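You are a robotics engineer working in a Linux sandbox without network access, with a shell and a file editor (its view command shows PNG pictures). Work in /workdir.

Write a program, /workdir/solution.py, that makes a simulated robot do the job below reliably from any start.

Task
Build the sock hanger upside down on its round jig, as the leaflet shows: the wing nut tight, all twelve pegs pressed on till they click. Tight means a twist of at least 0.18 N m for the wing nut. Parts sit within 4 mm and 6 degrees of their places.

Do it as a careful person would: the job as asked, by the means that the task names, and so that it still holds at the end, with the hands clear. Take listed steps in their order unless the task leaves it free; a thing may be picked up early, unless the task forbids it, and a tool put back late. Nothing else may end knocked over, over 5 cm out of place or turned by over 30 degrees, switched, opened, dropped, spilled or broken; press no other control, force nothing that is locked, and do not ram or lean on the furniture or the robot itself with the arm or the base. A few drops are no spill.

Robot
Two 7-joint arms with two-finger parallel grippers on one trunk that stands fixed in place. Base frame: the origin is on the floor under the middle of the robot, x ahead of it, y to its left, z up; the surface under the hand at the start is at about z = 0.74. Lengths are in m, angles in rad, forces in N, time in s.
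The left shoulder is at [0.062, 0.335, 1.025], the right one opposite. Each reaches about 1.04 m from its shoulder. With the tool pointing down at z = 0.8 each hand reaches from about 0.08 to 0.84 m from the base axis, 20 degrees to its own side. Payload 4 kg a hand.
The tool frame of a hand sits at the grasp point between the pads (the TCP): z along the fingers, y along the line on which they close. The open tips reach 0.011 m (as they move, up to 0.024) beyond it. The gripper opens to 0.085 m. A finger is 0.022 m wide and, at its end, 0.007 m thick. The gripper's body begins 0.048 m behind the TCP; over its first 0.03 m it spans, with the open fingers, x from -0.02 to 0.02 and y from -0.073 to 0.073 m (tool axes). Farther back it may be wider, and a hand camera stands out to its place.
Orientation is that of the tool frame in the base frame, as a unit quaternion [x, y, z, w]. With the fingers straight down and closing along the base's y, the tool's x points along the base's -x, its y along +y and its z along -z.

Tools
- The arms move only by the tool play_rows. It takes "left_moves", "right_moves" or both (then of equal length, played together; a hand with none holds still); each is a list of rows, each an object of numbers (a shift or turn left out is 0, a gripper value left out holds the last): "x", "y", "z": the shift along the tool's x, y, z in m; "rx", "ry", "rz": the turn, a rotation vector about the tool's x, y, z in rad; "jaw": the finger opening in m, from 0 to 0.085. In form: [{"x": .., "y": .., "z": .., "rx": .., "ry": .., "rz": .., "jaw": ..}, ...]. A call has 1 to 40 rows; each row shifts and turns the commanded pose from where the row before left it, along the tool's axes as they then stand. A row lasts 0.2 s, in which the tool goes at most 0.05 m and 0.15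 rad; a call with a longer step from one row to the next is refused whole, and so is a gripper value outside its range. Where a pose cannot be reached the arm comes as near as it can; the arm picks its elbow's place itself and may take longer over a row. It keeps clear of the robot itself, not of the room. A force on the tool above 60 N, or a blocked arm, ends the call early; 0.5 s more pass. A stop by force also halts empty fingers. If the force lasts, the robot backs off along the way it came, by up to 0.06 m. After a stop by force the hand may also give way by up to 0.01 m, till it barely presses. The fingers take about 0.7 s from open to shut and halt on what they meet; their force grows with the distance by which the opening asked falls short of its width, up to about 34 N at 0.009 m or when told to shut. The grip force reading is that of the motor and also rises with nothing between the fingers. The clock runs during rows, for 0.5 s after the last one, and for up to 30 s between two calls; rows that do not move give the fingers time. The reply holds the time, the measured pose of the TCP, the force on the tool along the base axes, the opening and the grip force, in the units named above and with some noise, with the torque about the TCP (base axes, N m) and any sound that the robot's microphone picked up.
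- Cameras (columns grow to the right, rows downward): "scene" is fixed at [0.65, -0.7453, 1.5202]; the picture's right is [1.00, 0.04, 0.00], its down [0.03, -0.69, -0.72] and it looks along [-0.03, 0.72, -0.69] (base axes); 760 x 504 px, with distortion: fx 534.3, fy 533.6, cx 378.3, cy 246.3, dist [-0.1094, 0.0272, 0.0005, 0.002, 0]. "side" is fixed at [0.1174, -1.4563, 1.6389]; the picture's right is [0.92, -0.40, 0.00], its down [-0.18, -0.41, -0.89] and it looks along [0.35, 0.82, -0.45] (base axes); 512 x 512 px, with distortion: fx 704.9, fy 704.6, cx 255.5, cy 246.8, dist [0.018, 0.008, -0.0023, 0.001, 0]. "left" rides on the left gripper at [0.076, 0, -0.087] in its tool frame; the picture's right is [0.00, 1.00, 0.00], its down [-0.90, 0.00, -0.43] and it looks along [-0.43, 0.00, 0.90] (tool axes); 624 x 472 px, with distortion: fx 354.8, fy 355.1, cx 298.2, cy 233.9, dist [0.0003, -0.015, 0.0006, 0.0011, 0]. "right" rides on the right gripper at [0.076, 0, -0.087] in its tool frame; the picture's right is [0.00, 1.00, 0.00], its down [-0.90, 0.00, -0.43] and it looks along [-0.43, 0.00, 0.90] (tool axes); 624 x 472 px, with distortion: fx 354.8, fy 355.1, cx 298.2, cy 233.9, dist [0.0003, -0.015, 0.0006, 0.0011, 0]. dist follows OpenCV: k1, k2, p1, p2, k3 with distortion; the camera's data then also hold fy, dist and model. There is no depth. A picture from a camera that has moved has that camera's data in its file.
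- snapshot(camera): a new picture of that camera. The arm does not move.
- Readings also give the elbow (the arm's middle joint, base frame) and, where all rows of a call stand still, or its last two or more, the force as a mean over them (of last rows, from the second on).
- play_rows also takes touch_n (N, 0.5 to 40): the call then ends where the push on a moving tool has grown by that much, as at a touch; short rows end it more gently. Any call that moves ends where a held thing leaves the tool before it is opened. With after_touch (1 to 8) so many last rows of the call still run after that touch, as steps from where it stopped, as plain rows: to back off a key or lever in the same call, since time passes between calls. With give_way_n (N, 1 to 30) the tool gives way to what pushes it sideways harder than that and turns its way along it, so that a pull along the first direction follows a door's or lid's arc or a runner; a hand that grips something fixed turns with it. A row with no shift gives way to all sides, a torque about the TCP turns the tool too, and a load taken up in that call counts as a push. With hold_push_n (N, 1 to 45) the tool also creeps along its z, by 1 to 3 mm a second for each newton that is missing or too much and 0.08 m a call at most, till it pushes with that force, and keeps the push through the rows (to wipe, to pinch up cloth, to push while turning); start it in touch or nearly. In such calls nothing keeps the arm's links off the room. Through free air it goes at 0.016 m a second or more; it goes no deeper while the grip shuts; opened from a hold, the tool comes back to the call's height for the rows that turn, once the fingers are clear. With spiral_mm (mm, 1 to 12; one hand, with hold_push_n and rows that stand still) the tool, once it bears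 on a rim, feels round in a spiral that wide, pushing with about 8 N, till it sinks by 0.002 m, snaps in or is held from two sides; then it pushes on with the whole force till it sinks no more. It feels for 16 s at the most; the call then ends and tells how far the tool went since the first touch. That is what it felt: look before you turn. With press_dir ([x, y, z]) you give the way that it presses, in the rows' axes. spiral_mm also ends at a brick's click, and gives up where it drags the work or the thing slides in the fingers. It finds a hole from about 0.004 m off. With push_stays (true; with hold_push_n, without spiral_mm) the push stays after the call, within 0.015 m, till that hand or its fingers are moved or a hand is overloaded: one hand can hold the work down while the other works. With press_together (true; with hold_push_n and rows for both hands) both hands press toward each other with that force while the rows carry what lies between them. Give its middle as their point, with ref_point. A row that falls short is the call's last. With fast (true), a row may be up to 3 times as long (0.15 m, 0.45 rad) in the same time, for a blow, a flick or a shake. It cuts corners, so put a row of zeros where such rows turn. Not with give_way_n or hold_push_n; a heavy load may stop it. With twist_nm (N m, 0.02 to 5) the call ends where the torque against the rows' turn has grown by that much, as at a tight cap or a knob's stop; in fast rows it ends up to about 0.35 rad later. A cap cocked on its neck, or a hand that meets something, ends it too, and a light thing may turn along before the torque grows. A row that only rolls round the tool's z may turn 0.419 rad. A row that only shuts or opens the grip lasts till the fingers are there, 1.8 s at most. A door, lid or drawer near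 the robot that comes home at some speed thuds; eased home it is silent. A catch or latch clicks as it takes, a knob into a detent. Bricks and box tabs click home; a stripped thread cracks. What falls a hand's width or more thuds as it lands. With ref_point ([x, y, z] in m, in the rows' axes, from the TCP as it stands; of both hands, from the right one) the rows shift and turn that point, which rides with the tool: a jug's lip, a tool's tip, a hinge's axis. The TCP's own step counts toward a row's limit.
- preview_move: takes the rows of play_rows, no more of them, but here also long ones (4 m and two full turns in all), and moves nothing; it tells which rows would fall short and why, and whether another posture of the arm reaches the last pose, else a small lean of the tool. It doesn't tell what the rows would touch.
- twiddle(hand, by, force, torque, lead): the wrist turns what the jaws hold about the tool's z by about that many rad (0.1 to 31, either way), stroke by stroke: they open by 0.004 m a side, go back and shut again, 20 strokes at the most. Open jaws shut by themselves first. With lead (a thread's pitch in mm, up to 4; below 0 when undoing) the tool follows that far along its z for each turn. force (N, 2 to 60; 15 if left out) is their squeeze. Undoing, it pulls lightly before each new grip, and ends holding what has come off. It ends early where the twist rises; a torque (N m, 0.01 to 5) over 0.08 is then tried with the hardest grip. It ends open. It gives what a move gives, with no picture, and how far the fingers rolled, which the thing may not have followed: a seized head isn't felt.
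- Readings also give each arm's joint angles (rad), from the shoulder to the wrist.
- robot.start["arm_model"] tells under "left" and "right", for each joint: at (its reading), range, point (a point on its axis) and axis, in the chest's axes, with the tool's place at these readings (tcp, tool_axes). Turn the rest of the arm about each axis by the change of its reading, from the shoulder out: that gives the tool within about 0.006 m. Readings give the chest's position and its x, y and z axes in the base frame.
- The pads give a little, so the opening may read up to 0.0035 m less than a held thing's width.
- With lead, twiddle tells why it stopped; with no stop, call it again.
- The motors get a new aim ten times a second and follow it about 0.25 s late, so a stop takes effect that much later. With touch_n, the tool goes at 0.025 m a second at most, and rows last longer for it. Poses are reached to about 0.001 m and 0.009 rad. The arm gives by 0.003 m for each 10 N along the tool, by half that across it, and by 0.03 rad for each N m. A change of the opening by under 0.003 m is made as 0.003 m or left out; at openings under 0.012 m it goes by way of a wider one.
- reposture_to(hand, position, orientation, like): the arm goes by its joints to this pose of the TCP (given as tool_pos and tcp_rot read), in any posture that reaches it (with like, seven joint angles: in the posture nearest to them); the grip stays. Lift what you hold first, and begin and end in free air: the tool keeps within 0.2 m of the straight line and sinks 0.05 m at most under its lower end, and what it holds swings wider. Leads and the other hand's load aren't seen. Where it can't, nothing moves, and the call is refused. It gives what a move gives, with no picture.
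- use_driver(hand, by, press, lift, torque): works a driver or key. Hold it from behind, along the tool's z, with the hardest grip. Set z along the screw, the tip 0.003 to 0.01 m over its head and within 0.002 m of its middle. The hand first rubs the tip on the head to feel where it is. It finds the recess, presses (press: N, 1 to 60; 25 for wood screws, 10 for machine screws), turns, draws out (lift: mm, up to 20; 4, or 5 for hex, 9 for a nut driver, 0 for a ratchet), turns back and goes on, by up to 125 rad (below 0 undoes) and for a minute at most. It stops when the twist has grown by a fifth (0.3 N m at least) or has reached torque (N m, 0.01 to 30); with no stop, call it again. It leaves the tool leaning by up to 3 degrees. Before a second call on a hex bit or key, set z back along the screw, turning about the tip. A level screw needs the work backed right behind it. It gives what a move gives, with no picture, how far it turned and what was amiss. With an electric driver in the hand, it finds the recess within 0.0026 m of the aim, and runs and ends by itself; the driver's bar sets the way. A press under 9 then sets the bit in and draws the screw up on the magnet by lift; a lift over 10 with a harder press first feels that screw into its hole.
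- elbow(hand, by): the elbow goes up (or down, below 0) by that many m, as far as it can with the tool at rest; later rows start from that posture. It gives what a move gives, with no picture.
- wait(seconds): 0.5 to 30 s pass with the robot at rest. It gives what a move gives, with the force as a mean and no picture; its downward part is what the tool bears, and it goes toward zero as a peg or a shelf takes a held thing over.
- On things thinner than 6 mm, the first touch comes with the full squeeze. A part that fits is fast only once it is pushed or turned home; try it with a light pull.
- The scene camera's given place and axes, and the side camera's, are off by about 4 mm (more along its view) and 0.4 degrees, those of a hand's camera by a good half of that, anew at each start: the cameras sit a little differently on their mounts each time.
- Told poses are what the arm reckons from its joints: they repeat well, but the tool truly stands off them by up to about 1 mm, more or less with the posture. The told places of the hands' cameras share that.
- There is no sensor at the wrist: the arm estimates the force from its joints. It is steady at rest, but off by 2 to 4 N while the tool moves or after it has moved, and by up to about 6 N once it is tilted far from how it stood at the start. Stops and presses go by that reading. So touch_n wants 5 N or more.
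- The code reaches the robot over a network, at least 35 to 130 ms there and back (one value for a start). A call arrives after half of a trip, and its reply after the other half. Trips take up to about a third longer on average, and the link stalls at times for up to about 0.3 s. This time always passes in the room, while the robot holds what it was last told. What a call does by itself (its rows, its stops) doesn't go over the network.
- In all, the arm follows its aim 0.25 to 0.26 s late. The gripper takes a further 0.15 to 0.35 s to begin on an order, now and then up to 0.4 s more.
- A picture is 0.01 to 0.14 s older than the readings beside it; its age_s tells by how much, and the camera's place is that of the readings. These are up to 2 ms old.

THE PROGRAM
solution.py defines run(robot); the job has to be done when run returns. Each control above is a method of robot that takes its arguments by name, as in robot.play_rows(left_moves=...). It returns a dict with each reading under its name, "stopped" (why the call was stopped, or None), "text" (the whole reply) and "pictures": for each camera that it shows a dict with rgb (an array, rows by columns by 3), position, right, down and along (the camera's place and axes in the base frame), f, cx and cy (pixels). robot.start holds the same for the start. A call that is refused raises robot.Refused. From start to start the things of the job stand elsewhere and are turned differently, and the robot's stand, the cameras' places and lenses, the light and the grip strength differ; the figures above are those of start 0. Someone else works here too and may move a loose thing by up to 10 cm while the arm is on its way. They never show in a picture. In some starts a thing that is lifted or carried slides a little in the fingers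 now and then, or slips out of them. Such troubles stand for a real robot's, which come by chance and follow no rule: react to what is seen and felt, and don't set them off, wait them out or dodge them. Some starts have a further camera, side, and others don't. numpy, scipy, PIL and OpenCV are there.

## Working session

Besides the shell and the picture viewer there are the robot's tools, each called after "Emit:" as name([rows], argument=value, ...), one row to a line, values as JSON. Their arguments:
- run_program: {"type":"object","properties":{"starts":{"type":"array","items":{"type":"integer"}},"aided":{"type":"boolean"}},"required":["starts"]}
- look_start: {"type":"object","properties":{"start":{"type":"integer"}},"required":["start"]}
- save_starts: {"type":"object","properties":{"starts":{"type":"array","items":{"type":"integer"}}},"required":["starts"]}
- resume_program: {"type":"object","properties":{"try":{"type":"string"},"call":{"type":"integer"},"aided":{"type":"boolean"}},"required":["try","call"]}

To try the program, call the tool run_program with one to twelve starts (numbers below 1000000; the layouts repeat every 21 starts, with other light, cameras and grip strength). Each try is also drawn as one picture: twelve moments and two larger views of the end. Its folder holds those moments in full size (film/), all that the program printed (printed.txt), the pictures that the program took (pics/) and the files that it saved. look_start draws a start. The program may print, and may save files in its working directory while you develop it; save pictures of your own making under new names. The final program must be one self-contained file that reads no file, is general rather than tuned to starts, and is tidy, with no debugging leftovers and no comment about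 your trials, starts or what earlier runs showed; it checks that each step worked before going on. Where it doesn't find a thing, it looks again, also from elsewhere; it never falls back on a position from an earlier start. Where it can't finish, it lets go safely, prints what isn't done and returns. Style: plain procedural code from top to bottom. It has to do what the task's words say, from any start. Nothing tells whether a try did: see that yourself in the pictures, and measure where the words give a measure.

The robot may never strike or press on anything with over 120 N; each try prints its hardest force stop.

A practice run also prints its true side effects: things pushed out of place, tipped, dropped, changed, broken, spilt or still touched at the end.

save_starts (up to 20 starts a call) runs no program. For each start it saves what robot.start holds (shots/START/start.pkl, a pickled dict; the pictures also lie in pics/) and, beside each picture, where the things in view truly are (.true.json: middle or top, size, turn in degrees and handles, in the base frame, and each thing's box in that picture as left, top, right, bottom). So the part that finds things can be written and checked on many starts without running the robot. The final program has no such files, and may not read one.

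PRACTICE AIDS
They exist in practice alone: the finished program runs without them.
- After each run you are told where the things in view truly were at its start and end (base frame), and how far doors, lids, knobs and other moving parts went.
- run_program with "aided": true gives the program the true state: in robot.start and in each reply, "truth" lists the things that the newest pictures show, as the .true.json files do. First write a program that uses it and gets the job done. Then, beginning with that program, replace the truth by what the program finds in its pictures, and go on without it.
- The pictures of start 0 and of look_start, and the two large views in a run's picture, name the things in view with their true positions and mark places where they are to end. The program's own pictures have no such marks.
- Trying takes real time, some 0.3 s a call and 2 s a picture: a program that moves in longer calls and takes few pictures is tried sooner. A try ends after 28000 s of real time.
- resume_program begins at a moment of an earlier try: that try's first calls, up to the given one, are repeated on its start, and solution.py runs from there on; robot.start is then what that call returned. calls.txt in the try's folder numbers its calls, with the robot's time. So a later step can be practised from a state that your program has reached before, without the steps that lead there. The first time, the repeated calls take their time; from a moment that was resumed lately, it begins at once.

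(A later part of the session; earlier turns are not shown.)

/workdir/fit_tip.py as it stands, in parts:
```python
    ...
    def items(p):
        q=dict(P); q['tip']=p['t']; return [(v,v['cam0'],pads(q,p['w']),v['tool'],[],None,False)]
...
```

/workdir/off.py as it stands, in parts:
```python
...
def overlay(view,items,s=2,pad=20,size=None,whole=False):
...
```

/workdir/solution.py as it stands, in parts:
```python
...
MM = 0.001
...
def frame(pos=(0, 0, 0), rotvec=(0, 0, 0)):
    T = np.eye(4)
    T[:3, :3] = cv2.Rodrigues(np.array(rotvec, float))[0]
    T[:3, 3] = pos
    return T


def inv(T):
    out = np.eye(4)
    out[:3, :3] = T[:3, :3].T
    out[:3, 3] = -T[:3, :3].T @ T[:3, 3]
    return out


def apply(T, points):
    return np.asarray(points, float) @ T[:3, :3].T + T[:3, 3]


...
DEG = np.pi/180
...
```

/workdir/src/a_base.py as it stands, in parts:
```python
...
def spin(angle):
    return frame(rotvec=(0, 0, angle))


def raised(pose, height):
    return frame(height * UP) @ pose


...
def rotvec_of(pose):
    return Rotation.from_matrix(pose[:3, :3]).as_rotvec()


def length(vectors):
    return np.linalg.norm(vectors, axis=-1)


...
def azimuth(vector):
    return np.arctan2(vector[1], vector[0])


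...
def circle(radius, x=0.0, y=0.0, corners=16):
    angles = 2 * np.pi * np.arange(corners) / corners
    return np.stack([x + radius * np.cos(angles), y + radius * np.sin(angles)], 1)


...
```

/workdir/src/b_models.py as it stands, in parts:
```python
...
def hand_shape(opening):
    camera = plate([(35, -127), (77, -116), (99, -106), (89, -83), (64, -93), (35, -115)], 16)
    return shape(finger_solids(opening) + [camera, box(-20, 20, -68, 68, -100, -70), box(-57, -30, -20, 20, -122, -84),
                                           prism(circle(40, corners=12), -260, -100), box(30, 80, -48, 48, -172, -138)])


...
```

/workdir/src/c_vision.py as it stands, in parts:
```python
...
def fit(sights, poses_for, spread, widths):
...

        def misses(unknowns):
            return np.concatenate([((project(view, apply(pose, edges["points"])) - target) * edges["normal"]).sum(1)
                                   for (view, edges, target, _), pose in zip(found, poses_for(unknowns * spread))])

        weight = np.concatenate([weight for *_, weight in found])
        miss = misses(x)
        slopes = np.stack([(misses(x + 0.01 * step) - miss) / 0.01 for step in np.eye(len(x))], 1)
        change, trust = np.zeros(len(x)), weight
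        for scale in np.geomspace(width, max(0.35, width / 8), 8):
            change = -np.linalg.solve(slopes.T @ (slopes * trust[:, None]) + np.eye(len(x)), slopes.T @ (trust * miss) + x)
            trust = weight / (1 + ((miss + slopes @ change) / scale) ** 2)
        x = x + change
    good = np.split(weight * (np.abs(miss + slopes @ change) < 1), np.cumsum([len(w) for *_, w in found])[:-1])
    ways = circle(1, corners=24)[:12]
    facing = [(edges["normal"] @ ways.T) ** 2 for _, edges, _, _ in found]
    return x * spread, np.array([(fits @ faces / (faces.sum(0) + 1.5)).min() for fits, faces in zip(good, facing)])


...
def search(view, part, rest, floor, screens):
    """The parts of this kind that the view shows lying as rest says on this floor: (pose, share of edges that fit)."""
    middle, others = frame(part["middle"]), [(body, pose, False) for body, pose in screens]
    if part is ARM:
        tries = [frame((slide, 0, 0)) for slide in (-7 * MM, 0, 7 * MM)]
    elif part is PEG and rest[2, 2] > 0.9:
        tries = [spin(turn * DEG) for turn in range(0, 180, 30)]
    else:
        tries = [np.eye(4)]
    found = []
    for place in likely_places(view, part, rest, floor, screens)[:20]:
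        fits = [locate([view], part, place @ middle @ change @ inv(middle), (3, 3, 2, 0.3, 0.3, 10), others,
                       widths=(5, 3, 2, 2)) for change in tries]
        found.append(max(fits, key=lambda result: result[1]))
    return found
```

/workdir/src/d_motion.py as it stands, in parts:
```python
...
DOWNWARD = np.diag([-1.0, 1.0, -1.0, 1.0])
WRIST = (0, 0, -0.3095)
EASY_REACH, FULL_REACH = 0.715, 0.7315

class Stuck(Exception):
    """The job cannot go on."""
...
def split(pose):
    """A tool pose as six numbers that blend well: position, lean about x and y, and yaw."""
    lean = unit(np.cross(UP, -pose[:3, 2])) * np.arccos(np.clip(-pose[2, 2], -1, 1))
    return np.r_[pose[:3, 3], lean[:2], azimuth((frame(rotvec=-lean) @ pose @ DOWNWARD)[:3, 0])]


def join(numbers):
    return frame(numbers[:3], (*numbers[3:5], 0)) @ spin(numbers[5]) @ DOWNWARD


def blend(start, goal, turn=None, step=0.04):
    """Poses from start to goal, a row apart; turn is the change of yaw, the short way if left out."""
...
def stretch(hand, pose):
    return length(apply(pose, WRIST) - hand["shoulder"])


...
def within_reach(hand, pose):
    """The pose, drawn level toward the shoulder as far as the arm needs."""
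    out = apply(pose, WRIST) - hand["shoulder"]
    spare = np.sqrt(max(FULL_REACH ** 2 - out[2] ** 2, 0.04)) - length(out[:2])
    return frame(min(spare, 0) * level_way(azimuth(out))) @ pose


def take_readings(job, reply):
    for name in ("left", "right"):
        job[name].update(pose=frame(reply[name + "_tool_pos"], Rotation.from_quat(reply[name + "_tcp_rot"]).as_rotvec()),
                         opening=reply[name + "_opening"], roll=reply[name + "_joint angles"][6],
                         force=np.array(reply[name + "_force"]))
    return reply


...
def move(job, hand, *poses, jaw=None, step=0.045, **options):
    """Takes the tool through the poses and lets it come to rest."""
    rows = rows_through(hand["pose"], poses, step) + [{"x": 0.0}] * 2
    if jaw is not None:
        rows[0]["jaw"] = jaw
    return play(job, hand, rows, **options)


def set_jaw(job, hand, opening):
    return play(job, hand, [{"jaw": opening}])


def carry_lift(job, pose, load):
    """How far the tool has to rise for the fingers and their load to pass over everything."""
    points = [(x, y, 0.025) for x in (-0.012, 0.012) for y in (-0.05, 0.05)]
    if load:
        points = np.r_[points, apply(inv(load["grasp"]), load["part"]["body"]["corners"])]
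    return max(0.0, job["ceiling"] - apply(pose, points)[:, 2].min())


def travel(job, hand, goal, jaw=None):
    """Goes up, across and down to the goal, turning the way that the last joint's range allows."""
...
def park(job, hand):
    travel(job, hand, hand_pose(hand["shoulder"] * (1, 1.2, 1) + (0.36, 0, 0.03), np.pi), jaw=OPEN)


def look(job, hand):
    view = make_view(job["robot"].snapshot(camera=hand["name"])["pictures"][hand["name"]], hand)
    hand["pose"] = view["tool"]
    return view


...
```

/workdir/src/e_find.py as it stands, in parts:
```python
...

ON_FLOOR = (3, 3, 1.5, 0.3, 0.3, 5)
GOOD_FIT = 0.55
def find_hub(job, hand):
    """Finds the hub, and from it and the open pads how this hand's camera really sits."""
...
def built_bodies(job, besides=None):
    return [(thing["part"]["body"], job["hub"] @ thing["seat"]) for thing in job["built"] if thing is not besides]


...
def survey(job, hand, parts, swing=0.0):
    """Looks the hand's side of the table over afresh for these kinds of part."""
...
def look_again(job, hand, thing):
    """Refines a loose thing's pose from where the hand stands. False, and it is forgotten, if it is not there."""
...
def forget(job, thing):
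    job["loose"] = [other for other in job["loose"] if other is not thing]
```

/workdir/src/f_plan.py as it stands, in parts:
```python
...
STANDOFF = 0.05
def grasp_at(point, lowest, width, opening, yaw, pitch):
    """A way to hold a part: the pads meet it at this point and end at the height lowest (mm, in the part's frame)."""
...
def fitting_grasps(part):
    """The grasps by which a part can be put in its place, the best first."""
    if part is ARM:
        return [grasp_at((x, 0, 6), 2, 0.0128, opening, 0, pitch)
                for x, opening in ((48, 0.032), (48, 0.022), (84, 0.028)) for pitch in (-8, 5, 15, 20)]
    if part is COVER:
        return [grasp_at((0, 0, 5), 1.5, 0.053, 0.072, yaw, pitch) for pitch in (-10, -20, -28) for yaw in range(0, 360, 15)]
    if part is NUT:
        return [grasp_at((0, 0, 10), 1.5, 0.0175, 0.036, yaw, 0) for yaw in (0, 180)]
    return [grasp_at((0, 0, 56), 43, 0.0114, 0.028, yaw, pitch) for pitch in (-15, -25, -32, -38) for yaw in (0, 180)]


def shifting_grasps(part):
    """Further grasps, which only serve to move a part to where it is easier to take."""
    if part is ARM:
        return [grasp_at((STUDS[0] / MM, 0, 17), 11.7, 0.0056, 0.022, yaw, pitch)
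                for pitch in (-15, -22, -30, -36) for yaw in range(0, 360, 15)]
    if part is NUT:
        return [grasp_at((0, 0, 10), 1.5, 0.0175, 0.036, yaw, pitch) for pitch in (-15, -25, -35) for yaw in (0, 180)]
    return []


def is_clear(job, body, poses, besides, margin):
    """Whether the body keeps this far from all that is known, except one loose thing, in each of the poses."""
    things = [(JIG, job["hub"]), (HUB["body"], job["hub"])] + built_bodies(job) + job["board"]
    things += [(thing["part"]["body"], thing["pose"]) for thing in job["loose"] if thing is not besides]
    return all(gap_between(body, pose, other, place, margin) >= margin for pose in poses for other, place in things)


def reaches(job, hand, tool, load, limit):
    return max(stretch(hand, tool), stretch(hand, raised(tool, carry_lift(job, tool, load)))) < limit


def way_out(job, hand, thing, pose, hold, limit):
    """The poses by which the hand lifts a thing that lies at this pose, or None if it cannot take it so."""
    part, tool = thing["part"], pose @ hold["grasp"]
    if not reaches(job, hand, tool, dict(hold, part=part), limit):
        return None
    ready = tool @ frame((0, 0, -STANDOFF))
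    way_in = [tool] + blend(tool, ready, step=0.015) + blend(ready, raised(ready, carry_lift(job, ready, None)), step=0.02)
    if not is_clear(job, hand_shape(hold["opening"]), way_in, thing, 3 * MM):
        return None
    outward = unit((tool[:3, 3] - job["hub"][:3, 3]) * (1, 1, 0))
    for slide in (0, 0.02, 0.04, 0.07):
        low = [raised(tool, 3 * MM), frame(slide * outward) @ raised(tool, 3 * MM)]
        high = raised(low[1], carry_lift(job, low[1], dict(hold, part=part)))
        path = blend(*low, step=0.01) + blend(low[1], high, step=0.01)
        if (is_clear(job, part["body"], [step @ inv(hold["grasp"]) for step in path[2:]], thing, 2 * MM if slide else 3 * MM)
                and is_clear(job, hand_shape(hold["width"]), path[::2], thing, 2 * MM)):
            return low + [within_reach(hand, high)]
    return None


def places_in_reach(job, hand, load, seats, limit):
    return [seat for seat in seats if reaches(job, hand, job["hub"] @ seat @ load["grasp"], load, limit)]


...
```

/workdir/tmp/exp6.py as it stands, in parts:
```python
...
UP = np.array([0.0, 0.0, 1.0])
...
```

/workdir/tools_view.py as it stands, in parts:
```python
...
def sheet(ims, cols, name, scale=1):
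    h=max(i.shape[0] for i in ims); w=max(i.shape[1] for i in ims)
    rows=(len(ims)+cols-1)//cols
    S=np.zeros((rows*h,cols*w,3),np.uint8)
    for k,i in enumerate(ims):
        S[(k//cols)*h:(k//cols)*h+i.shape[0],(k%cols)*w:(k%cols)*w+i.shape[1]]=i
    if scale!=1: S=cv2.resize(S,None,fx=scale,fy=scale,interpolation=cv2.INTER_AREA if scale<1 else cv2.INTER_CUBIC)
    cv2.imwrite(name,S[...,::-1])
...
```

```bash
cd /workdir/src
python - <<'E'
s=open('f_plan.py').read()
s=s.replace('''        return [grasp_at((x, 0, 6), 2, 0.0128, opening, 0, pitch)
                for x, opening in ((48, 0.032), (48, 0.022), (84, 0.028)) for pitch in (-8, 5, 15, 20)]''','''        return [grasp_at((48, 0, 6), 2, 0.0128, opening, 0, pitch) for opening in (0.032, 0.022) for pitch in (-5, 5, 15, 20)]''')
s=s.replace('''        return [grasp_at((STUDS[0] / MM, 0, 17), 11.7, 0.0056, 0.022, yaw, pitch)
                for pitch in (-15, -22, -30, -36) for yaw in range(0, 360, 15)]''','''        return ([grasp_at((84, 0, 6), 2, 0.0128, 0.028, yaw, pitch) for pitch in (-5, -20) for yaw in (0, 180)]
                + [grasp_at((STUDS[0] / MM, 0, 17), 11.7, 0.0056, 0.022, yaw, pitch)
                   for pitch in (-15, -22, -30, -36) for yaw in range(0, 360, 15)])''')
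s=s.replace("def way_out(job, hand, thing, pose, hold, limit):","def way_out(job, hand, thing, pose, hold, limit, margin=3 * MM):")
s=s.replace("way_in, thing, 3 * MM)","way_in, thing, margin)")
i=s.index("def places_in_reach")
s=s[:i]+'''def seats_in_reach(job, hand, load, seats, limit):
    return [seat for seat in seats if reaches(job, hand, job["hub"] @ seat @ load["grasp"], load, limit)]


def plan_fitting(job, hand, thing, pose, seats, margin=3 * MM):
    """A grasp by which the thing, lying at this pose, can go straight to one of the seats."""
    part = thing["part"]
    limit = FULL_REACH if part is NUT else EASY_REACH
    for hold in fitting_grasps(part):
        if seats_in_reach(job, hand, dict(hold, part=part), seats, limit) and way_out(job, hand, thing, pose, hold, EASY_REACH, margin):
            return hold
    return None


def free_spots(job, hand, thing, seats, near):
    """Roomy poses on the table beside the jig, nearest first, from which the thing could go to one of the seats."""
    part, side = thing["part"], np.sign(hand["shoulder"][1])
    middles = [job["hub"][:3, 3] + (x, side * y, -JIG_HEIGHT)
               for x in np.arange(-0.1, 0.15, 0.02) for y in np.arange(0.17, 0.38, 0.025) if np.hypot(x, y) > 0.21]
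    for middle in sorted(middles, key=lambda point: length((point - near)[:2])):
        for turn in (0,) if part is COVER else (0, 30, -30, 60, -60, 90, -90, 135, -135, 180):
            spot = frame(middle) @ spin(azimuth(thing["pose"][:3, 0]) + turn * DEG) @ frame(-np.array(part["middle"]) * (1, 1, 0))
            if is_clear(job, part["body"], [spot], thing, 0.015) and plan_fitting(job, hand, thing, spot, seats, 0.01):
                yield spot


def plan_shift(job, hand, thing, seats):
    """A grasp and a free spot by which a thing that is awkwardly placed can be moved."""
    holds = [hold for hold in fitting_grasps(thing["part"]) + shifting_grasps(thing["part"])
             if way_out(job, hand, thing, thing["pose"], hold, EASY_REACH)]
    handy = np.array([job["hub"][0, 3] + 0.02, hand["shoulder"][1], 0])
    for spot in free_spots(job, hand, thing, seats, handy) if holds else ():
        for hold in holds:
            if way_out(job, hand, thing, spot, hold, EASY_REACH, 0.01):
                return hold, spot
    return None, None
'''
s=s.replace("EASY_REACH, FULL_REACH","EASY_REACH, FULL_REACH")
open('f_plan.py','w').write(s)
s=open('d_motion.py').read()
s=s.replace("0.715, 0.7315","0.724, 0.7315")
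open('d_motion.py','w').write(s)
E
cat > g_handle.py <<'E'


# ---------------------------------------------------------------- taking and carrying parts

IN_HAND = (3, 0.5, 2, 0.7, 4, 0.7)
AT_BASE = (1.2, 1.2, 0.8, 0.1, 0.1, 0.7)


def still_holds(job, hand):
    """Whether the load is still between the fingers; if not, the hand opens and counts as empty."""
    if hand["load"] and abs(hand["opening"] - hand["load"]["width"]) > 3 * MM:
        let_go(job, hand)
    return bool(hand["load"])


def let_go(job, hand):
    set_jaw(job, hand, hand["load"]["opening"])
    hand["load"] = None
    move(job, hand, within_reach(hand, hand["pose"] @ frame((0, 0, -0.03))))


def close_on(job, hand, thing, hold):
    """Looks at the thing from close by, goes down round it and grips it. Gives the way out, or None if it failed."""
    travel(job, hand, thing["pose"] @ hold["grasp"] @ frame((0, 0, -STANDOFF)), jaw=hold["opening"])
    path = look_again(job, hand, thing) and way_out(job, hand, thing, thing["pose"], hold, FULL_REACH, 2 * MM)
    if not path:
        return None
    forget(job, thing)
    tool = thing["pose"] @ hold["grasp"]
    hand["load"] = dict(hold, part=thing["part"])
    move(job, hand, tool @ frame((0, 0, -0.035)))
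    move(job, hand, tool @ frame((0, 0, -0.004)), touch_n=10)
    if length(hand["pose"][:3, 3] - tool[:3, 3]) > 7 * MM:
        let_go(job, hand)
        return None
    move(job, hand, tool)
    set_jaw(job, hand, 0.0)
    return path if still_holds(job, hand) else None


def shift(job, hand, thing, hold, spot):
    """Moves a thing to a free spot, just above the table where nothing is in the way."""
    path = close_on(job, hand, thing, hold)
    if not path:
        return
    goal = raised(spot @ hold["grasp"], 3 * MM)
    low = blend(path[1], goal, step=0.01)
    if (is_clear(job, thing["part"]["body"], [pose @ inv(hold["grasp"]) for pose in low], thing, 3 * MM)
            and is_clear(job, hand_shape(hold["width"]), low, thing, 3 * MM)):
        move(job, hand, *path[:2], goal, step=0.02)
    else:
        move(job, hand, *path)
        if still_holds(job, hand):
            travel(job, hand, raised(goal, 0.015))
    if still_holds(job, hand):
        move(job, hand, spot @ hold["grasp"], touch_n=8)
    if still_holds(job, hand):
        let_go(job, hand)
        job["loose"].append(dict(thing, pose=spot))


def fetch(job, hand, part, choices):
    """Picks up a part of this kind. Each choice lists the like poses of one seat; gives the choice it is held for."""
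    surveys = 0
    for _ in range(14):
        things = sorted((thing for thing in job["loose"] if thing["part"] is part),
                        key=lambda thing: length(apply(thing["pose"], part["middle"]) - hand["shoulder"]))
        plans = ((thing, seats, plan_fitting(job, hand, thing, thing["pose"], seats)) for thing in things for seats in choices)
        thing, seats, hold = next((plan for plan in plans if plan[2]), (None, None, None))
        if hold:
            path = close_on(job, hand, thing, hold)
            if path:
                move(job, hand, *path, step=0.025)
                if still_holds(job, hand):
                    return seats
            continue
        plans = ((thing, *plan_shift(job, hand, thing, choices[0])) for thing in things)
        thing, hold, spot = next((plan for plan in plans if plan[1]), (None, None, None))
        if hold:
            shift(job, hand, thing, hold, spot)
        elif surveys < 3:
            survey(job, hand, [part], (0, 60 * DEG, -60 * DEG)[surveys])
            surveys += 1
        else:
            break
    raise Stuck(f"no further {part['name']} was found where it can be picked up")


def sight(job, hand, base):
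    """Measures, in one picture, how the load lies in the fingers and where its base (the hub or an arm) stands."""
    view, load = look(job, hand), hand["load"]
    held, share = locate([view], load["part"], view["tool"] @ inv(load["grasp"]), IN_HAND,
                         pivot=view["tool"] @ frame(load["contact"]), widths=(20, 12, 6, 3, 2, 2))
    if share > 0.4:
        load["grasp"] = inv(held) @ view["tool"]
    others = [(load["part"]["body"], held, False)] + [(body, pose, False) for body, pose in built_bodies(job, base)]
    pose, base_share = locate([view], base["part"], job["hub"] @ base["seat"], AT_BASE, others, widths=(6, 3, 2, 2))
    if base_share > 0.4:
        job["hub"] = pose @ inv(base["seat"])
    return share > 0.4


def line_up(job, hand, seat, base, height):
    """Brings the load to this height straight over its seat. False if it was lost on the way."""
    def goal():
        return raised(job["hub"] @ seat, height) @ inv(inv(hand["load"]["grasp"]))

    travel(job, hand, raised(goal(), max(0.01, carry_lift(job, goal(), hand["load"]))))
    for _ in range(2):
        if not still_holds(job, hand):
            return False
        sight(job, hand, base)
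        move(job, hand, raised(goal(), hand["pose"][2, 3] - goal()[2, 3]), goal(), step=0.015)
    return still_holds(job, hand)
E
cat > h_job.py <<'E'


# ---------------------------------------------------------------- the steps of the leaflet

THE_HUB = {"part": HUB, "seat": np.eye(4)}


def off_seat(job, hand, seat):
    """How the load stands off its seat: the shift of its origin in the base frame, and the angle."""
    held, wanted = hand["pose"] @ inv(hand["load"]["grasp"]), job["hub"] @ seat
    return held[:3, 3] - wanted[:3, 3], length(rotvec_of(inv(wanted) @ held))


def lower_into(job, hand, seat, height):
    """Lowers the load over a pin or the bolt till it rests in its seat, and lets go there."""
    for _ in range(4):
        if not line_up(job, hand, seat, THE_HUB, height):
            return False
        goal = raised(job["hub"] @ seat, -0.5 * MM) @ hand["load"]["grasp"]
        move(job, hand, goal, touch_n=7)
        if not still_holds(job, hand):
            return False
        sight(job, hand, THE_HUB)
        shift, angle = off_seat(job, hand, seat)
        if shift[2] < 2 * MM and length(shift[:2]) < 2.5 * MM and angle < 4 * DEG:
            let_go(job, hand)
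            return True
    raise Stuck(f"the {hand['load']['part']['name']} does not go into its seat")


def fit_arms(job, hand):
    survey(job, hand, [ARM])
    choices = [[spin(k * 60 * DEG) @ frame((PIN_RADIUS, 0, 0))] for k in range(6)]
    choices.sort(key=lambda seats: -length(apply(job["hub"] @ seats[0], ARM["middle"]) - hand["shoulder"]))
    for _ in range(12):
        seats = fetch(job, hand, ARM, choices)
        if lower_into(job, hand, seats[0], ARM_HEIGHT + 4 * MM):
            job["built"].append({"part": ARM, "seat": seats[0]})
            choices = [other for other in choices if other is not seats]
        if not choices:
            return
    raise Stuck("the arms kept getting lost")


def new_job(robot):
    job = {"robot": robot, "table": 0.74, "ceiling": 0.9, "loose": [], "built": [], "board": []}
    for name in ("left", "right"):
        model = robot.start["arm_model"][name]
        job[name] = {"name": name, "load": None, "mount error": np.eye(4),
                     "shoulder": np.array(robot.start["chest position"]) + np.array(model["point"][0]) * (1, 1, 0),
                     "roll sense": -np.sign(np.dot(model["axis"][6], model["tool_axes"][2]))}
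    take_readings(job, robot.start)
    return job


def run(robot):
    job = new_job(robot)
    left, right = job["left"], job["right"]
    park(job, right)
    find_hub(job, left)
    fit_arms(job, left)
    park(job, left)
E
cat > z_debug.py <<'E'


# ================================================================ debug only
import pickle, sys, io, time as _time, traceback, base64
np.set_printoptions(precision=1, suppress=True, linewidth=200)
_LOG = open('log.txt', 'w'); _T = {'views': [], 'fits': [], 'calls': 0, 'depth': 0}
def log(*a): print('%4d' % _T['calls'], *a, file=_LOG, flush=True)
def p6(T): return np.r_[T[:3, 3] / MM, Rotation.from_matrix(T[:3, :3]).as_euler('ZYX') / DEG]
def t6(T): return p6(T @ DOWNWARD) * [1, 1, 1, 1, -1, 1]
_CONST = {k: v for k, v in list(globals().items()) if isinstance(v, dict) and k.isupper() and not k.startswith('_')}
_CONST.update({k + '.body': v['body'] for k, v in list(_CONST.items()) if 'body' in v})
class _P(pickle.Pickler):
    def persistent_id(self, o):
        if isinstance(o, _Proxy): return 'robot'
        if isinstance(o, dict):
            for k, v in _CONST.items():
                if v is o: return k
def _load(f, robot=None):
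    class U(pickle.Unpickler):
        def persistent_load(self, k): return robot if k == 'robot' else _CONST[k]
    return U(f).load()
class _Proxy:
    def __init__(s, r): s._r = r; s.start = r.start; s.Refused = r.Refused
    def __getattr__(s, n):
        f = getattr(s._r, n)
        def g(**k):
            _T['calls'] += 1; r = f(**k); _T['last'] = r
            if n not in ('snapshot', 'preview_move'):
                hs = [h for h in ('left', 'right') if h + '_moves' in k or k.get('hand') == h] or ['right']; h = hs[0]
                known = ('time', 'chest', 'left_', 'right_', 'stopped')
                extra = [l for l in r['text'].split('\n') if not l.startswith(known) and 'joints allow' not in l]
                T = frame(r[h + '_tool_pos'], Rotation.from_quat(r[h + '_tcp_rot']).as_rotvec())
                log('   ', n[:4], h[0], len(k.get(h + '_moves', [])), t6(T), 'F', r[h + '_force'], 'Mz', r[h + '_moment'][2], 'w %.1f' % (r[h + '_opening'] / MM), 'j7', r[h + '_joint angles'][6],
                    't', r['time'], {a: b for a, b in k.items() if 'moves' not in a} or '', r['stopped'] or '', extra or '')
            return r
        return g
_make_view = make_view
def make_view(picture, hand):
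    v = _make_view(picture, hand); v['id'] = len(_T['views'])
    _T['views'].append((dict(picture), hand['mount error'], hand['opening'], _T['calls'])); return v
_locate = locate
def locate(views, part, pose, spread, others=(), pivot=None, **k):
    out, share = _locate(views, part, pose, spread, others, pivot, **k)
    if not _T['depth']:
        _T['fits'].append(dict(views=[v['id'] for v in views], part=part, pose=pose, spread=spread, others=others, pivot=pivot, k=k, out=out, share=share))
        ref = pivot if pivot is not None else frame(pose[:3, 3])
        log('  fit#%d v%d' % (len(_T['fits']) - 1, views[0]['id']), part['name'], 'held' if pivot is not None else '', p6(out), 'd', p6(inv(ref) @ out @ inv(pose) @ ref), 'share %.2f' % share)
    return out, share
def _wrap(name, quiet=False, after=None):
    if name not in globals(): return
    f = globals()[name]
    def g(*a, **k):
        if not quiet: log('>', name, *[x.get('name') or x.get('part', {}).get('name', '') for x in a if isinstance(x, dict) and 'robot' not in x])
        _T['depth'] += quiet
        try: r = f(*a, **k)
        finally: _T['depth'] -= quiet
        if after: after(r, *a)
        return r
    globals()[name] = g
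def _save(job, tag):
    _P(open('job_%04d_%s.pkl' % (_T['calls'], tag), 'wb')).dump(job)
def _loose(job): return [(t['part']['name'][0], *np.round(p6(t['pose'])[[0, 1, 3]]).astype(int).tolist(), round(float(t['share']), 2)) for t in job['loose']]
_wrap('search', True)
_wrap('find_hub', True, lambda r, job, hand: (log('hub', p6(job['hub']), 'mount', p6(hand['mount error'])), _save(job, 'hub')))
_wrap('survey', False, lambda r, job, *a: log('loose', _loose(job)))
_wrap('fetch', False, lambda r, job, *a: _save(job, 'fetch'))
for _n in ('close_on', 'shift', 'line_up', 'let_go', 'drag', 'press_home', 'stand_up'): _wrap(_n)
for _n in ('fit_arms', 'fit_cover', 'fit_nut', 'fit_pegs'): _wrap(_n, False, lambda r, job, *a, n=_n: _save(job, n))
_run = run
def _finish():
    _P(open('trace.pkl', 'wb')).dump({'views': _T['views'], 'fits': _T['fits']})
def _resume(robot, blob, calls):
    job = _load(io.BytesIO(base64.b64decode(blob)), robot); _T['calls'] = calls
    if 'left_tool_pos' in robot.start: take_readings(job, robot.start)
    return job
def run(robot):
    try: (_body if '_body' in globals() else _run)(_Proxy(robot))
    except Exception: log(traceback.format_exc()); print(traceback.format_exc()[-600:])
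    finally: _finish()
E
cat > /workdir/build.py <<'E'
"""build.py [final] | [job.pkl body.py]"""
import sys,glob,base64,re
src=''.join(open(f).read() for f in sorted(glob.glob('/workdir/src/[a-y]_*.py')))
a=sys.argv[1:]
if a!=['final']:
    src+=open('/workdir/src/z_debug.py').read()
    if a:
        f=glob.glob(a[0])[0]; n=int(re.search(r'job_(\d+)',f).group(1)); print('resume at call',n)
        body=''.join('    '+l for l in open(a[1]))
        src+=f"\ndef _body(robot):\n    job=_resume(robot,{base64.b64encode(open(f,'rb').read())!r},{n}); left,right=job['left'],job['right']\n{body}\n"
open('/workdir/solution.py','w').write(src)
compile(src,'solution.py','exec')
E
cd /workdir; sed -i 's/ @ inv(inv(hand\["load"\]\["grasp"\]))/ @ hand["load"]["grasp"]/' src/g_handle.py; python build.py; python - <<'E'
from tools_view import load
import numpy as np
d=load(0)
for h in ('left','right'):
    m=d['arm_model'][h]; print(m['axis'][6],m['tool_axes'],m['point'][0])
E
```

```text
[0.0003, -0.0012, -1.0] [[-1.0, 0.0015, -0.0003], [0.0015, 1.0, -0.0012], [0.0003, -0.0012, -1.0]] [0.06, 0.33, -0.1284]
[0.0003, 0.0004, 1.0] [[-1.0, 0.0002, 0.0003], [0.0002, 1.0, -0.0004], [-0.0003, -0.0004, -1.0]] [0.06, -0.33, -0.1284]
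```

Emit:
run_program(starts=[0])

```text
start 0: the program ran to its end; ended at 79 s after 46 calls; force stops 0; side effects: sd arm1 is still touched; picture: runs/007_start0/film.png
truly, at the start (base frame, m): hanger arm middle [0.512, 0.276, 0.75], turned 88.0 degrees; hanger arm middle [0.567, 0.162, 0.75], turned 110.0 degrees; hanger arm middle [0.628, 0.293, 0.75], turned 83.0 degrees; hanger arm middle [0.686, 0.256, 0.75], turned 86.0 degrees; hanger arm middle [0.845, 0.206, 0.75], turned 98.0 degrees; hanger arm middle [0.788, 0.226, 0.75], turned 87.0 degrees; hub cover middle [0.765, -0.194, 0.744], turned -100.0 degrees; hanger peg middle [0.555, -0.218, 0.784], turned -90.0 degrees; hanger peg middle [0.555, -0.266, 0.784], turned -90.0 degrees; hanger peg middle [0.555, -0.314, 0.784], turned -90.0 degrees; hanger peg middle [0.555, -0.362, 0.784], turned -90.0 degrees; hanger peg middle [0.61, -0.218, 0.784], turned -90.0 degrees; hanger peg middle [0.61, -0.266, 0.784], turned -90.0 degrees; hanger peg middle [0.61, -0.314, 0.784], turned -90.0 degrees; hanger peg middle [0.61, -0.362, 0.784], turned -90.0 degrees; hanger peg middle [0.665, -0.218, 0.784], turned -90.0 degrees
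truly, at the end (base frame, m): hanger arm middle [0.758, -0.043, 0.834], turned -30.0 degrees; hanger arm middle [0.567, 0.162, 0.75], turned 110.0 degrees; hanger arm middle [0.628, 0.293, 0.75], turned 83.0 degrees; hanger arm middle [0.686, 0.256, 0.75], turned 86.0 degrees; hanger arm middle [0.845, 0.206, 0.75], turned 98.0 degrees; hub cover middle [0.765, -0.194, 0.744], turned -100.0 degrees; hanger peg middle [0.555, -0.218, 0.784], turned -90.0 degrees; hanger peg middle [0.555, -0.266, 0.784], turned -90.0 degrees; hanger peg middle [0.555, -0.314, 0.784], turned -90.0 degrees; hanger peg middle [0.555, -0.362, 0.784], turned -90.0 degrees; hanger peg middle [0.61, -0.218, 0.784], turned -90.0 degrees; hanger peg middle [0.61, -0.266, 0.784], turned -90.0 degrees; hanger peg middle [0.61, -0.314, 0.784], turned -90.0 degrees; hanger peg middle [0.61, -0.362, 0.784], turned -90.0 degrees; hanger peg middle [0.665, -0.218, 0.784], turned -90.0 degrees; hanger peg middle [0.665, -0.266, 0.784], turned -90.0 degrees
)(_Proxy(robot))
         ~~~~~~~~~~~~~~~~~~~~~~~~~~~~~~~~~~~~~~~~~^^^^^^^^^^^^^^^
  File "solution.py", line 962, in run
    fit_arms(job, left)
    ~~~~~~~~^^^^^^^^^^^
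  File "solution.py", line 1018, in g
    try: r = f(*a, **k)
             ~^^^^^^^^^
  File "solution.py", line 938, in fit_arms
    if lower_into(job, hand, seats[0], ARM_HEIGHT + 4 * MM):
       ~~~~~~~~~~^^^^^^^^^^^^^^^^^^^^^^^^^^^^^^^^^^^^^^^^^^
  File "solution.py", line 929, in lower_into
    raise Stuck(f"the {hand['load']['part']['name']} does not go into its seat")
<run_path>.Stuck: the arm does not go into its seat
```

```bash
cd /workdir; cut -c1-210 runs/007_start0/log.txt | sed -n 8,52p
cat >> off.py <<'E'
_CONST={k:v for k,v in list(globals().items()) if isinstance(v,dict) and k.isupper()}
_CONST.update({k+'.body':v['body'] for k,v in list(_CONST.items()) if 'body' in v})
def unp(f):
    class U(pickle.Unpickler):
        def persistent_load(self,k): return None if k=='robot' else _CONST.get(k)
    return U(open(f,'rb')).load()
def trace(run): return unp(glob.glob(f'/workdir/runs/{run}*/trace.pkl')[0])
def tview(T,i):
    c,err,w,_=T['views'][i]; v=make_view(c,{'mount error':err,'opening':w}); v['raw']=c['rgb']; return v
E
cat > ov.py <<'E'
# ov.py run size id... ; id = fit numbers joined by + ; vN = whole view
exec(open('/workdir/off.py').read())
T=trace(sys.argv[1]); size=int(sys.argv[2]); ims=[]
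for a in sys.argv[3:]:
    if a[0]=='v': ims.append(overlay(tview(T,int(a[1:])),[],size=size,whole=True)); continue
    F=[T['fits'][int(i)] for i in a.split('+')]
    ims.append(overlay(tview(T,F[0]['views'][0]),[(f['part'],f['out'],f['others']) for f in F],size=size))
sheet(ims,min(len(ims),max(1,1900//size)),'/workdir/tmp/a.png')
E
python ov.py 007 600 0 1+2 3+4 5+6
```

```text
   8     play l 13 [544.1 283.8 975.1 174.7 -16.1  -0.1] F [1.4, 1.7, 0.1] Mz -0.08 w 85.1 j7 0.157 t 24.5   
  10     play l 9 [721.9 267.8 963.3 174.7 -23.7  -0.1] F [1.2, 1.9, 1.5] Mz -0.29 w 85.1 j7 0.187 t 28.8   
  11 loose [('a', 684, 194, 86, 0.92), ('a', 623, 231, 83, 0.91), ('a', 511, 213, 88, 0.67), ('a', 588, 102, 110, 0.66), ('a', 855, 144, 98, 0.9), ('a', 787, 164, 87, 0.9)]
  11 > fetch left arm
  11 > close_on left arm 
  12     play l 20 [511.6 245.4 814.2  88.1  14.7   0.2] F [1.3, -0.5, 1.8] Mz 0.15 w 31.7 j7 1.075 t 36.1   
  13   fit#0 v5 arm  [511.4 214.1 740.7  88.5   0.3   0. ] d [-0.   0.8  1.9  0.1  0.  -0.3] share 0.89
  14     play l 3 [512.2 250.9 801.5  88.7  14.7   0.1] F [-0.4, 0.8, 1.7] Mz -0.09 w 31.7 j7 1.07 t 37.5   
  15     play l 3 [512.  259.  772.6  88.7  14.7   0.1] F [1.7, -0.3, -0.5] Mz -0.07 w 31.7 j7 1.089 t 39.7 {'touch_n': 10}  
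  16     play l 3 [512.9 260.  768.8  88.2  14.7  -0.3] F [1.1, 0.3, 0.8] Mz -0.11 w 31.7 j7 1.086 t 41.0   
  17     play l 1 [512.9 259.9 767.9  88.2  14.7  -0.3] F [0.7, 0.6, 1.2] Mz -0.04 w 12.8 j7 1.086 t 42.4   
  18     play l 9 [513.2 259.5 894.5  88.7  14.7   0.1] F [0.0, -0.1, 0.2] Mz -0.02 w 12.8 j7 1.161 t 44.8   
  18 > line_up left hub
  19     play l 38 [743.3 -34.5 890.9 -30.2  15.1   0.3] F [-0.2, -0.7, 0.3] Mz 0.13 w 12.8 j7 -2.899 t 53.0   
  20   fit#1 v6 arm held [703.7 -10.5 864.7 -30.7  -0.3   0.6] d [ 0.2 -0.6 -1.8  0.6 -0.2 -0.2] share 0.66
  20   fit#2 v6 hub  [685.2  -0.8 822.2  29.9  -0.1  -0.1] d [-0.2  0.3 -0.5 -0.1  0.1  0. ] share 0.84
  21     play l 5 [743.2 -34.6 864.1 -29.6  14.8  -0.4] F [-0.5, 2.1, 2.2] Mz -0.1 w 12.8 j7 -2.882 t 54.8   
  22   fit#3 v7 arm held [702.8 -11.2 839.2 -30.1  -2.2  -0.3] d [-0.2  0.1 -2.9 -0.1 -2.   0.2] share 0.58
  22   fit#4 v7 hub  [685.3  -0.7 822.4  30.   -0.   -0.1] d [ 0.1  0.1  0.2  0.1  0.1 -0. ] share 0.82
  23     play l 4 [744.6 -34.7 860.2 -29.1  12.8   0.1] F [1.5, 0.6, 0.8] Mz -0.04 w 12.8 j7 -2.953 t 56.4   
  24     play l 3 [745.4 -35.4 852.7 -29.6  13.3  -0. ] F [-1.2, 1.9, 0.6] Mz -0.05 w 12.8 j7 -2.925 t 57.8 {'touch_n': 7} stopped in row 2 (left hand): the force on the tool changed by as much as was asked; th
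  25   fit#5 v8 arm held [705.3 -11.6 828.4 -29.9  -4.   -0.1] d [-1.1  0.  -2.  -0.1 -3.4  0.2] share 0.38
  25   fit#6 v8 hub  [686.5  -1.  822.1  30.1   0.1  -0. ] d [ 1.2 -0.3 -0.3  0.1  0.1 -0. ] share 0.71
  25 > line_up left hub
  26     play l 5 [746.5 -34.9 893.  -29.4  12.6  -0.1] F [1.0, 1.5, 1.4] Mz 0.07 w 12.8 j7 -3.012 t 59.6   
  27   fit#7 v9 arm held [705.4 -11.2 869.8 -29.7  -1.5  -0. ] d [-0.3  0.1 -1.  -0.2 -1.6 -0.2] share 0.52
  27   fit#8 v9 hub  [686.4  -1.1 822.3  29.9   0.2   0. ] d [-0.1 -0.1  0.2 -0.2  0.1  0. ] share 0.67
  28     play l 6 [746.  -35.7 858.  -29.7  11.8  -0.2] F [1.2, 2.1, 0.9] Mz 0.01 w 12.8 j7 -2.971 t 61.6   
  29   fit#9 v10 arm held [704.5 -11.2 835.7 -29.6   1.9   0.2] d [ 0.6  0.3  2.1 -0.3  2.5 -0.2] share 0.73
  29   fit#10 v10 hub  [686.3  -0.9 822.3  30.    0.2   0. ] d [-0.   0.2  0.   0.2  0.  -0. ] share 0.72
  30     play l 4 [745.1 -35.9 861.4 -30.1  13.2  -0.5] F [0.3, 1.8, 1.0] Mz 0.06 w 12.8 j7 -2.911 t 63.1   
  31     play l 3 [744.9 -34.8 851.4 -30.1  14.   -0.8] F [0.4, 1.2, 1.0] Mz -0.12 w 12.8 j7 -2.873 t 64.6 {'touch_n': 7} stopped in row 2 (left hand): the force on the tool changed by as much as was asked; the
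  32   fit#11 v11 arm held [704.7 -10.7 826.9 -30.1  -0.4  -0.1] d [-0.1  0.   0.2  0.  -0.1 -0.2] share 0.49
  32   fit#12 v11 hub  [686.5  -0.6 822.3  30.    0.2   0.1] d [0.2 0.2 0.  0.  0.  0. ] share 0.68
  32 > line_up left hub
  33     play l 5 [745.4 -35.2 893.1 -30.   13.6  -0.9] F [0.0, 0.9, 0.2] Mz -0.02 w 12.8 j7 -2.944 t 66.3   
  34   fit#13 v12 arm held [705.1 -11.1 868.4 -30.7   0.   -0.2] d [-0.1 -0.5  0.7  0.6 -0.   0. ] share 0.66
  34   fit#14 v12 hub  [686.6  -1.  822.3  29.8   0.3   0.1] d [ 0.1 -0.4 -0.  -0.2  0.1  0. ] share 0.75
  35     play l 6 [744.8 -34.9 861.2 -29.5  13.4  -1. ] F [0.9, 3.1, 1.6] Mz -0.25 w 12.8 j7 -2.911 t 68.5   
  36   fit#15 v13 arm held [704.2 -11.4 837.8 -29.9  -2.8  -0.5] d [-0.3  0.2 -3.5 -0.3 -2.8  0.2] share 0.58
  36   fit#16 v13 hub  [686.5  -1.  822.6  30.    0.3   0.1] d [-0.1  0.   0.3  0.1 -0.  -0. ] share 0.74
  37     play l 4 [746.6 -35.8 858.7 -29.5  11.   -0.7] F [0.4, 1.7, 1.7] Mz -0.08 w 12.8 j7 -3.019 t 70.1   
  38     play l 3 [746.2 -36.  854.8 -29.5  11.3  -0.7] F [1.2, 0.9, 2.3] Mz -0.09 w 12.8 j7 -2.998 t 71.4 {'touch_n': 7} stopped in row 1 (left hand): the force on the tool changed by as much as was asked; the
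  39   fit#17 v14 arm held [704.8 -11.2 832.4 -29.4   2.1  -0.2] d [ 0.7  0.3  2.7 -0.4  2.7 -0.2] share 0.75
  39   fit#18 v14 hub  [686.6  -1.3 822.1  30.    0.2   0.1] d [ 0.1 -0.3 -0.5  0.1 -0.1  0.1] share 0.70
```

View /workdir/tmp/a.png

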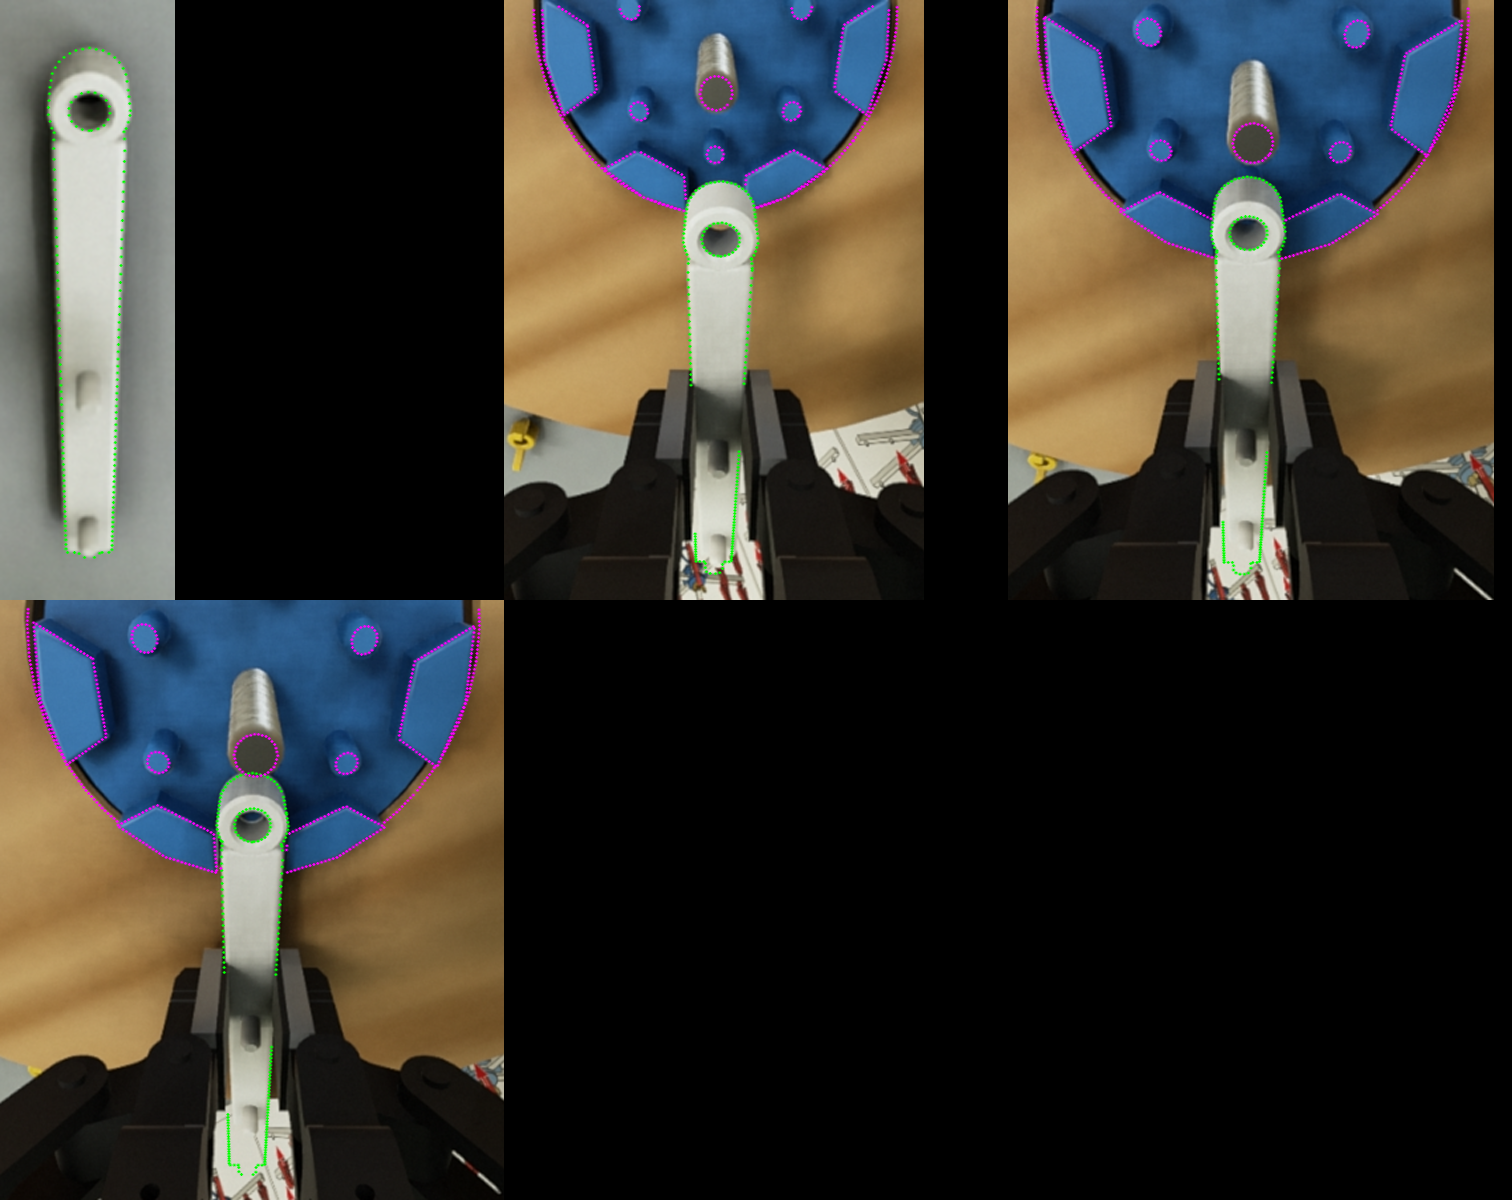

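```bash
cd /workdir/src
python - <<'E'
s=open('c_vision.py').read()
old=s[s.index("        change, trust = np.zeros(len(x)), weight"):s.index("    ways = circle(1")]
new='''        outlines = np.concatenate([edges["outline"] for _, edges, _, _ in found])
        slopes = np.c_[slopes, OUTLINE_BIAS * outlines]
        trust = weight
        for scale in np.geomspace(width, max(0.35, width / 8), 8):
            change = -np.linalg.solve(slopes.T @ (slopes * trust[:, None]) + np.eye(len(x) + 1),
                                      slopes.T @ (trust * miss) + np.r_[x, 0])
            trust = weight / (1 + ((miss + slopes @ change) / scale) ** 2)
        x = x + change[:-1]
    good = np.split(weight * (np.abs(miss + slopes @ change) < 1), np.cumsum([len(w) for *_, w in found])[:-1])
'''
s=s.replace(old,new)
s=s.replace("def make_view(","OUTLINE_BIAS = 0.4  # pixels by which blur and glare may move a whole outline in or out\n\n\ndef make_view(")
s=s.replace("(3, 3, 2, 0.3, 0.3, 10)","(3, 3, 0.3, 0.2, 0.2, 10)")
open('c_vision.py','w').write(s)
s=open('e_find.py').read()
s=s.replace("ON_FLOOR = (3, 3, 1.5, 0.3, 0.3, 5)","ON_FLOOR = (3, 3, 0.4, 0.15, 0.15, 5)")
open('e_find.py','w').write(s)
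s=open('g_handle.py').read()
s=s.replace("IN_HAND = (3, 0.5, 2, 0.7, 4, 0.7)","FIRMLY_HELD = (0.8, 0.4, 0.4, 0.5, 0.4, 0.5)\nSLID = (4, 0.5, 4, 1, 8, 1)")
old=s[s.index("    held, share = locate([view], load"):s.index("    if share > 0.4:")]
new='''    held, pivot = view["tool"] @ inv(load["grasp"]), view["tool"] @ frame(load["contact"])
    slid, slid_share = locate([view], load["part"], held, SLID, pivot=pivot, widths=(30, 16, 8, 4, 2, 2))
    held, share = locate([view], load["part"], held, FIRMLY_HELD, pivot=pivot, widths=(6, 3, 2, 2))
    if slid_share > share + 0.15:
        held, share = slid, slid_share
'''
s=s.replace(old,new)
s=s.replace("touch_n=10","touch_n=TOUCH").replace("touch_n=8","touch_n=TOUCH")
s=s.replace("AT_BASE =","TOUCH = 14\nAT_BASE =")
s=s.replace('''    move(job, hand, tool)
    set_jaw(job, hand, 0.0)
''','''    move(job, hand, tool)
    slack = (inv(tool) @ hand["pose"])[:3, 3] * (1, 0, 1)
    hand["load"]["grasp"] = hold["grasp"] @ frame(slack)
    set_jaw(job, hand, 0.0)
''')
open('g_handle.py','w').write(s)
s=open('h_job.py').read()
old=s[s.index("        goal = raised(job[\"hub\"] @ seat, -0.5"):s.index("    raise Stuck(f\"the {hand")]
new='''        move(job, hand, raised(job["hub"] @ seat, -MM) @ hand["load"]["grasp"], touch_n=TOUCH)
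        if not still_holds(job, hand):
            return False
        sight(job, hand, THE_HUB)
        shift, angle = off_seat(job, hand, seat)
        if shift[2] < 4 * MM and length(shift[:2]) < 2.5 * MM and angle < 6 * DEG:
            part = hand["load"]["part"]
            let_go(job, hand)
            others = [(body, pose, False) for body, pose in built_bodies(job)]
            view = look(job, hand)
            locate([view], HUB, job["hub"], AT_BASE, others + [(part["body"], job["hub"] @ seat, False)])
            locate([view], part, job["hub"] @ seat, (1, 1, 1, 0.5, 0.5, 3), others)
            return True
'''
s=s.replace(old,new)
s+='''    find_hub(job, right)
    survey(job, right, [PEG, COVER, NUT])
    fit_cover(job, right)
    park(job, right)
'''
s=s.replace("def new_job(",'''def fit_cover(job, hand):
    seats = [frame(ARM_HEIGHT * UP) @ spin(k * 30 * DEG) for k in range(12)]
    fetch(job, hand, COVER, [seats])
    seat = min(seats, key=lambda seat: stretch(hand, job["hub"] @ seat @ hand["load"]["grasp"]))
    if lower_into(job, hand, seat, BOLT_TOP - ARM_HEIGHT + 4 * MM):
        job["built"].append({"part": COVER, "seat": seat})


def new_job(''')
s=s.replace('''    find_hub(job, left)
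    fit_arms(job, left)
    park(job, left)
    find_hub(job, right)
''','''    find_hub(job, right)
    park(job, right)
    find_hub(job, left)
    fit_arms(job, left)
    park(job, left)
''').replace('''    park(job, right)
    find_hub(job, right)
''','''    park(job, left)
    find_hub(job, right)
''')
open('h_job.py','w').write(s)
E
cd /workdir; python build.py; tail -15 src/h_job.py
```

```text
    return job


def run(robot):
    job = new_job(robot)
    left, right = job["left"], job["right"]
    park(job, left)
    find_hub(job, right)
    park(job, right)
    find_hub(job, left)
    fit_arms(job, left)
    park(job, left)
    survey(job, right, [PEG, COVER, NUT])
    fit_cover(job, right)
    park(job, right)
```

Emit:
run_program(starts=[0])

```text
start 0: the program ran to its end; ended at 276 s after 161 calls; force stops 0; side effects: none; picture: runs/008_start0/film.png
truly, at the start (base frame, m): hanger arm middle [0.512, 0.276, 0.75], turned 88.0 degrees; hanger arm middle [0.567, 0.162, 0.75], turned 110.0 degrees; hanger arm middle [0.628, 0.293, 0.75], turned 83.0 degrees; hanger arm middle [0.686, 0.256, 0.75], turned 86.0 degrees; hanger arm middle [0.845, 0.206, 0.75], turned 98.0 degrees; hanger arm middle [0.788, 0.226, 0.75], turned 87.0 degrees; hub cover middle [0.765, -0.194, 0.744], turned -100.0 degrees; hanger peg middle [0.555, -0.218, 0.784], turned -90.0 degrees; hanger peg middle [0.555, -0.266, 0.784], turned -90.0 degrees; hanger peg middle [0.555, -0.314, 0.784], turned -90.0 degrees; hanger peg middle [0.555, -0.362, 0.784], turned -90.0 degrees; hanger peg middle [0.61, -0.218, 0.784], turned -90.0 degrees; hanger peg middle [0.61, -0.266, 0.784], turned -90.0 degrees; hanger peg middle [0.61, -0.314, 0.784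], turned -90.0 degrees; hanger peg middle [0.61, -0.362, 0.784], turned -90.0 degrees; hanger peg middle [0.665, -0.218, 0.784], turned -90.0 degrees
truly, at the end (base frame, m): hanger arm middle [0.757, -0.039, 0.832], turned -30.0 degrees; hanger arm middle [0.685, 0.083, 0.832], turned 91.0 degrees; hanger arm middle [0.756, 0.043, 0.832], turned 31.0 degrees; hanger arm middle [0.615, -0.039, 0.832], turned -151.0 degrees; hanger arm middle [0.616, 0.042, 0.832], turned 150.0 degrees; hanger arm middle [0.687, -0.08, 0.832], turned -90.0 degrees; hub cover middle [0.687, 0.002, 0.838], turned -11.0 degrees; hanger peg middle [0.555, -0.218, 0.784], turned -90.0 degrees; hanger peg middle [0.555, -0.266, 0.784], turned -90.0 degrees; hanger peg middle [0.555, -0.314, 0.784], turned -90.0 degrees; hanger peg middle [0.555, -0.362, 0.784], turned -90.0 degrees; hanger peg middle [0.61, -0.218, 0.784], turned -90.0 degrees; hanger peg middle [0.61, -0.266, 0.784], turned -90.0 degrees; hanger peg middle [0.61, -0.314, 0.784], turned -90.0 degrees; hanger peg middle [0.61, -0.362, 0.784], turned -90.0 degrees; hanger peg middle [0.665, -0.218, 0.784], turned -90.0 degrees
```

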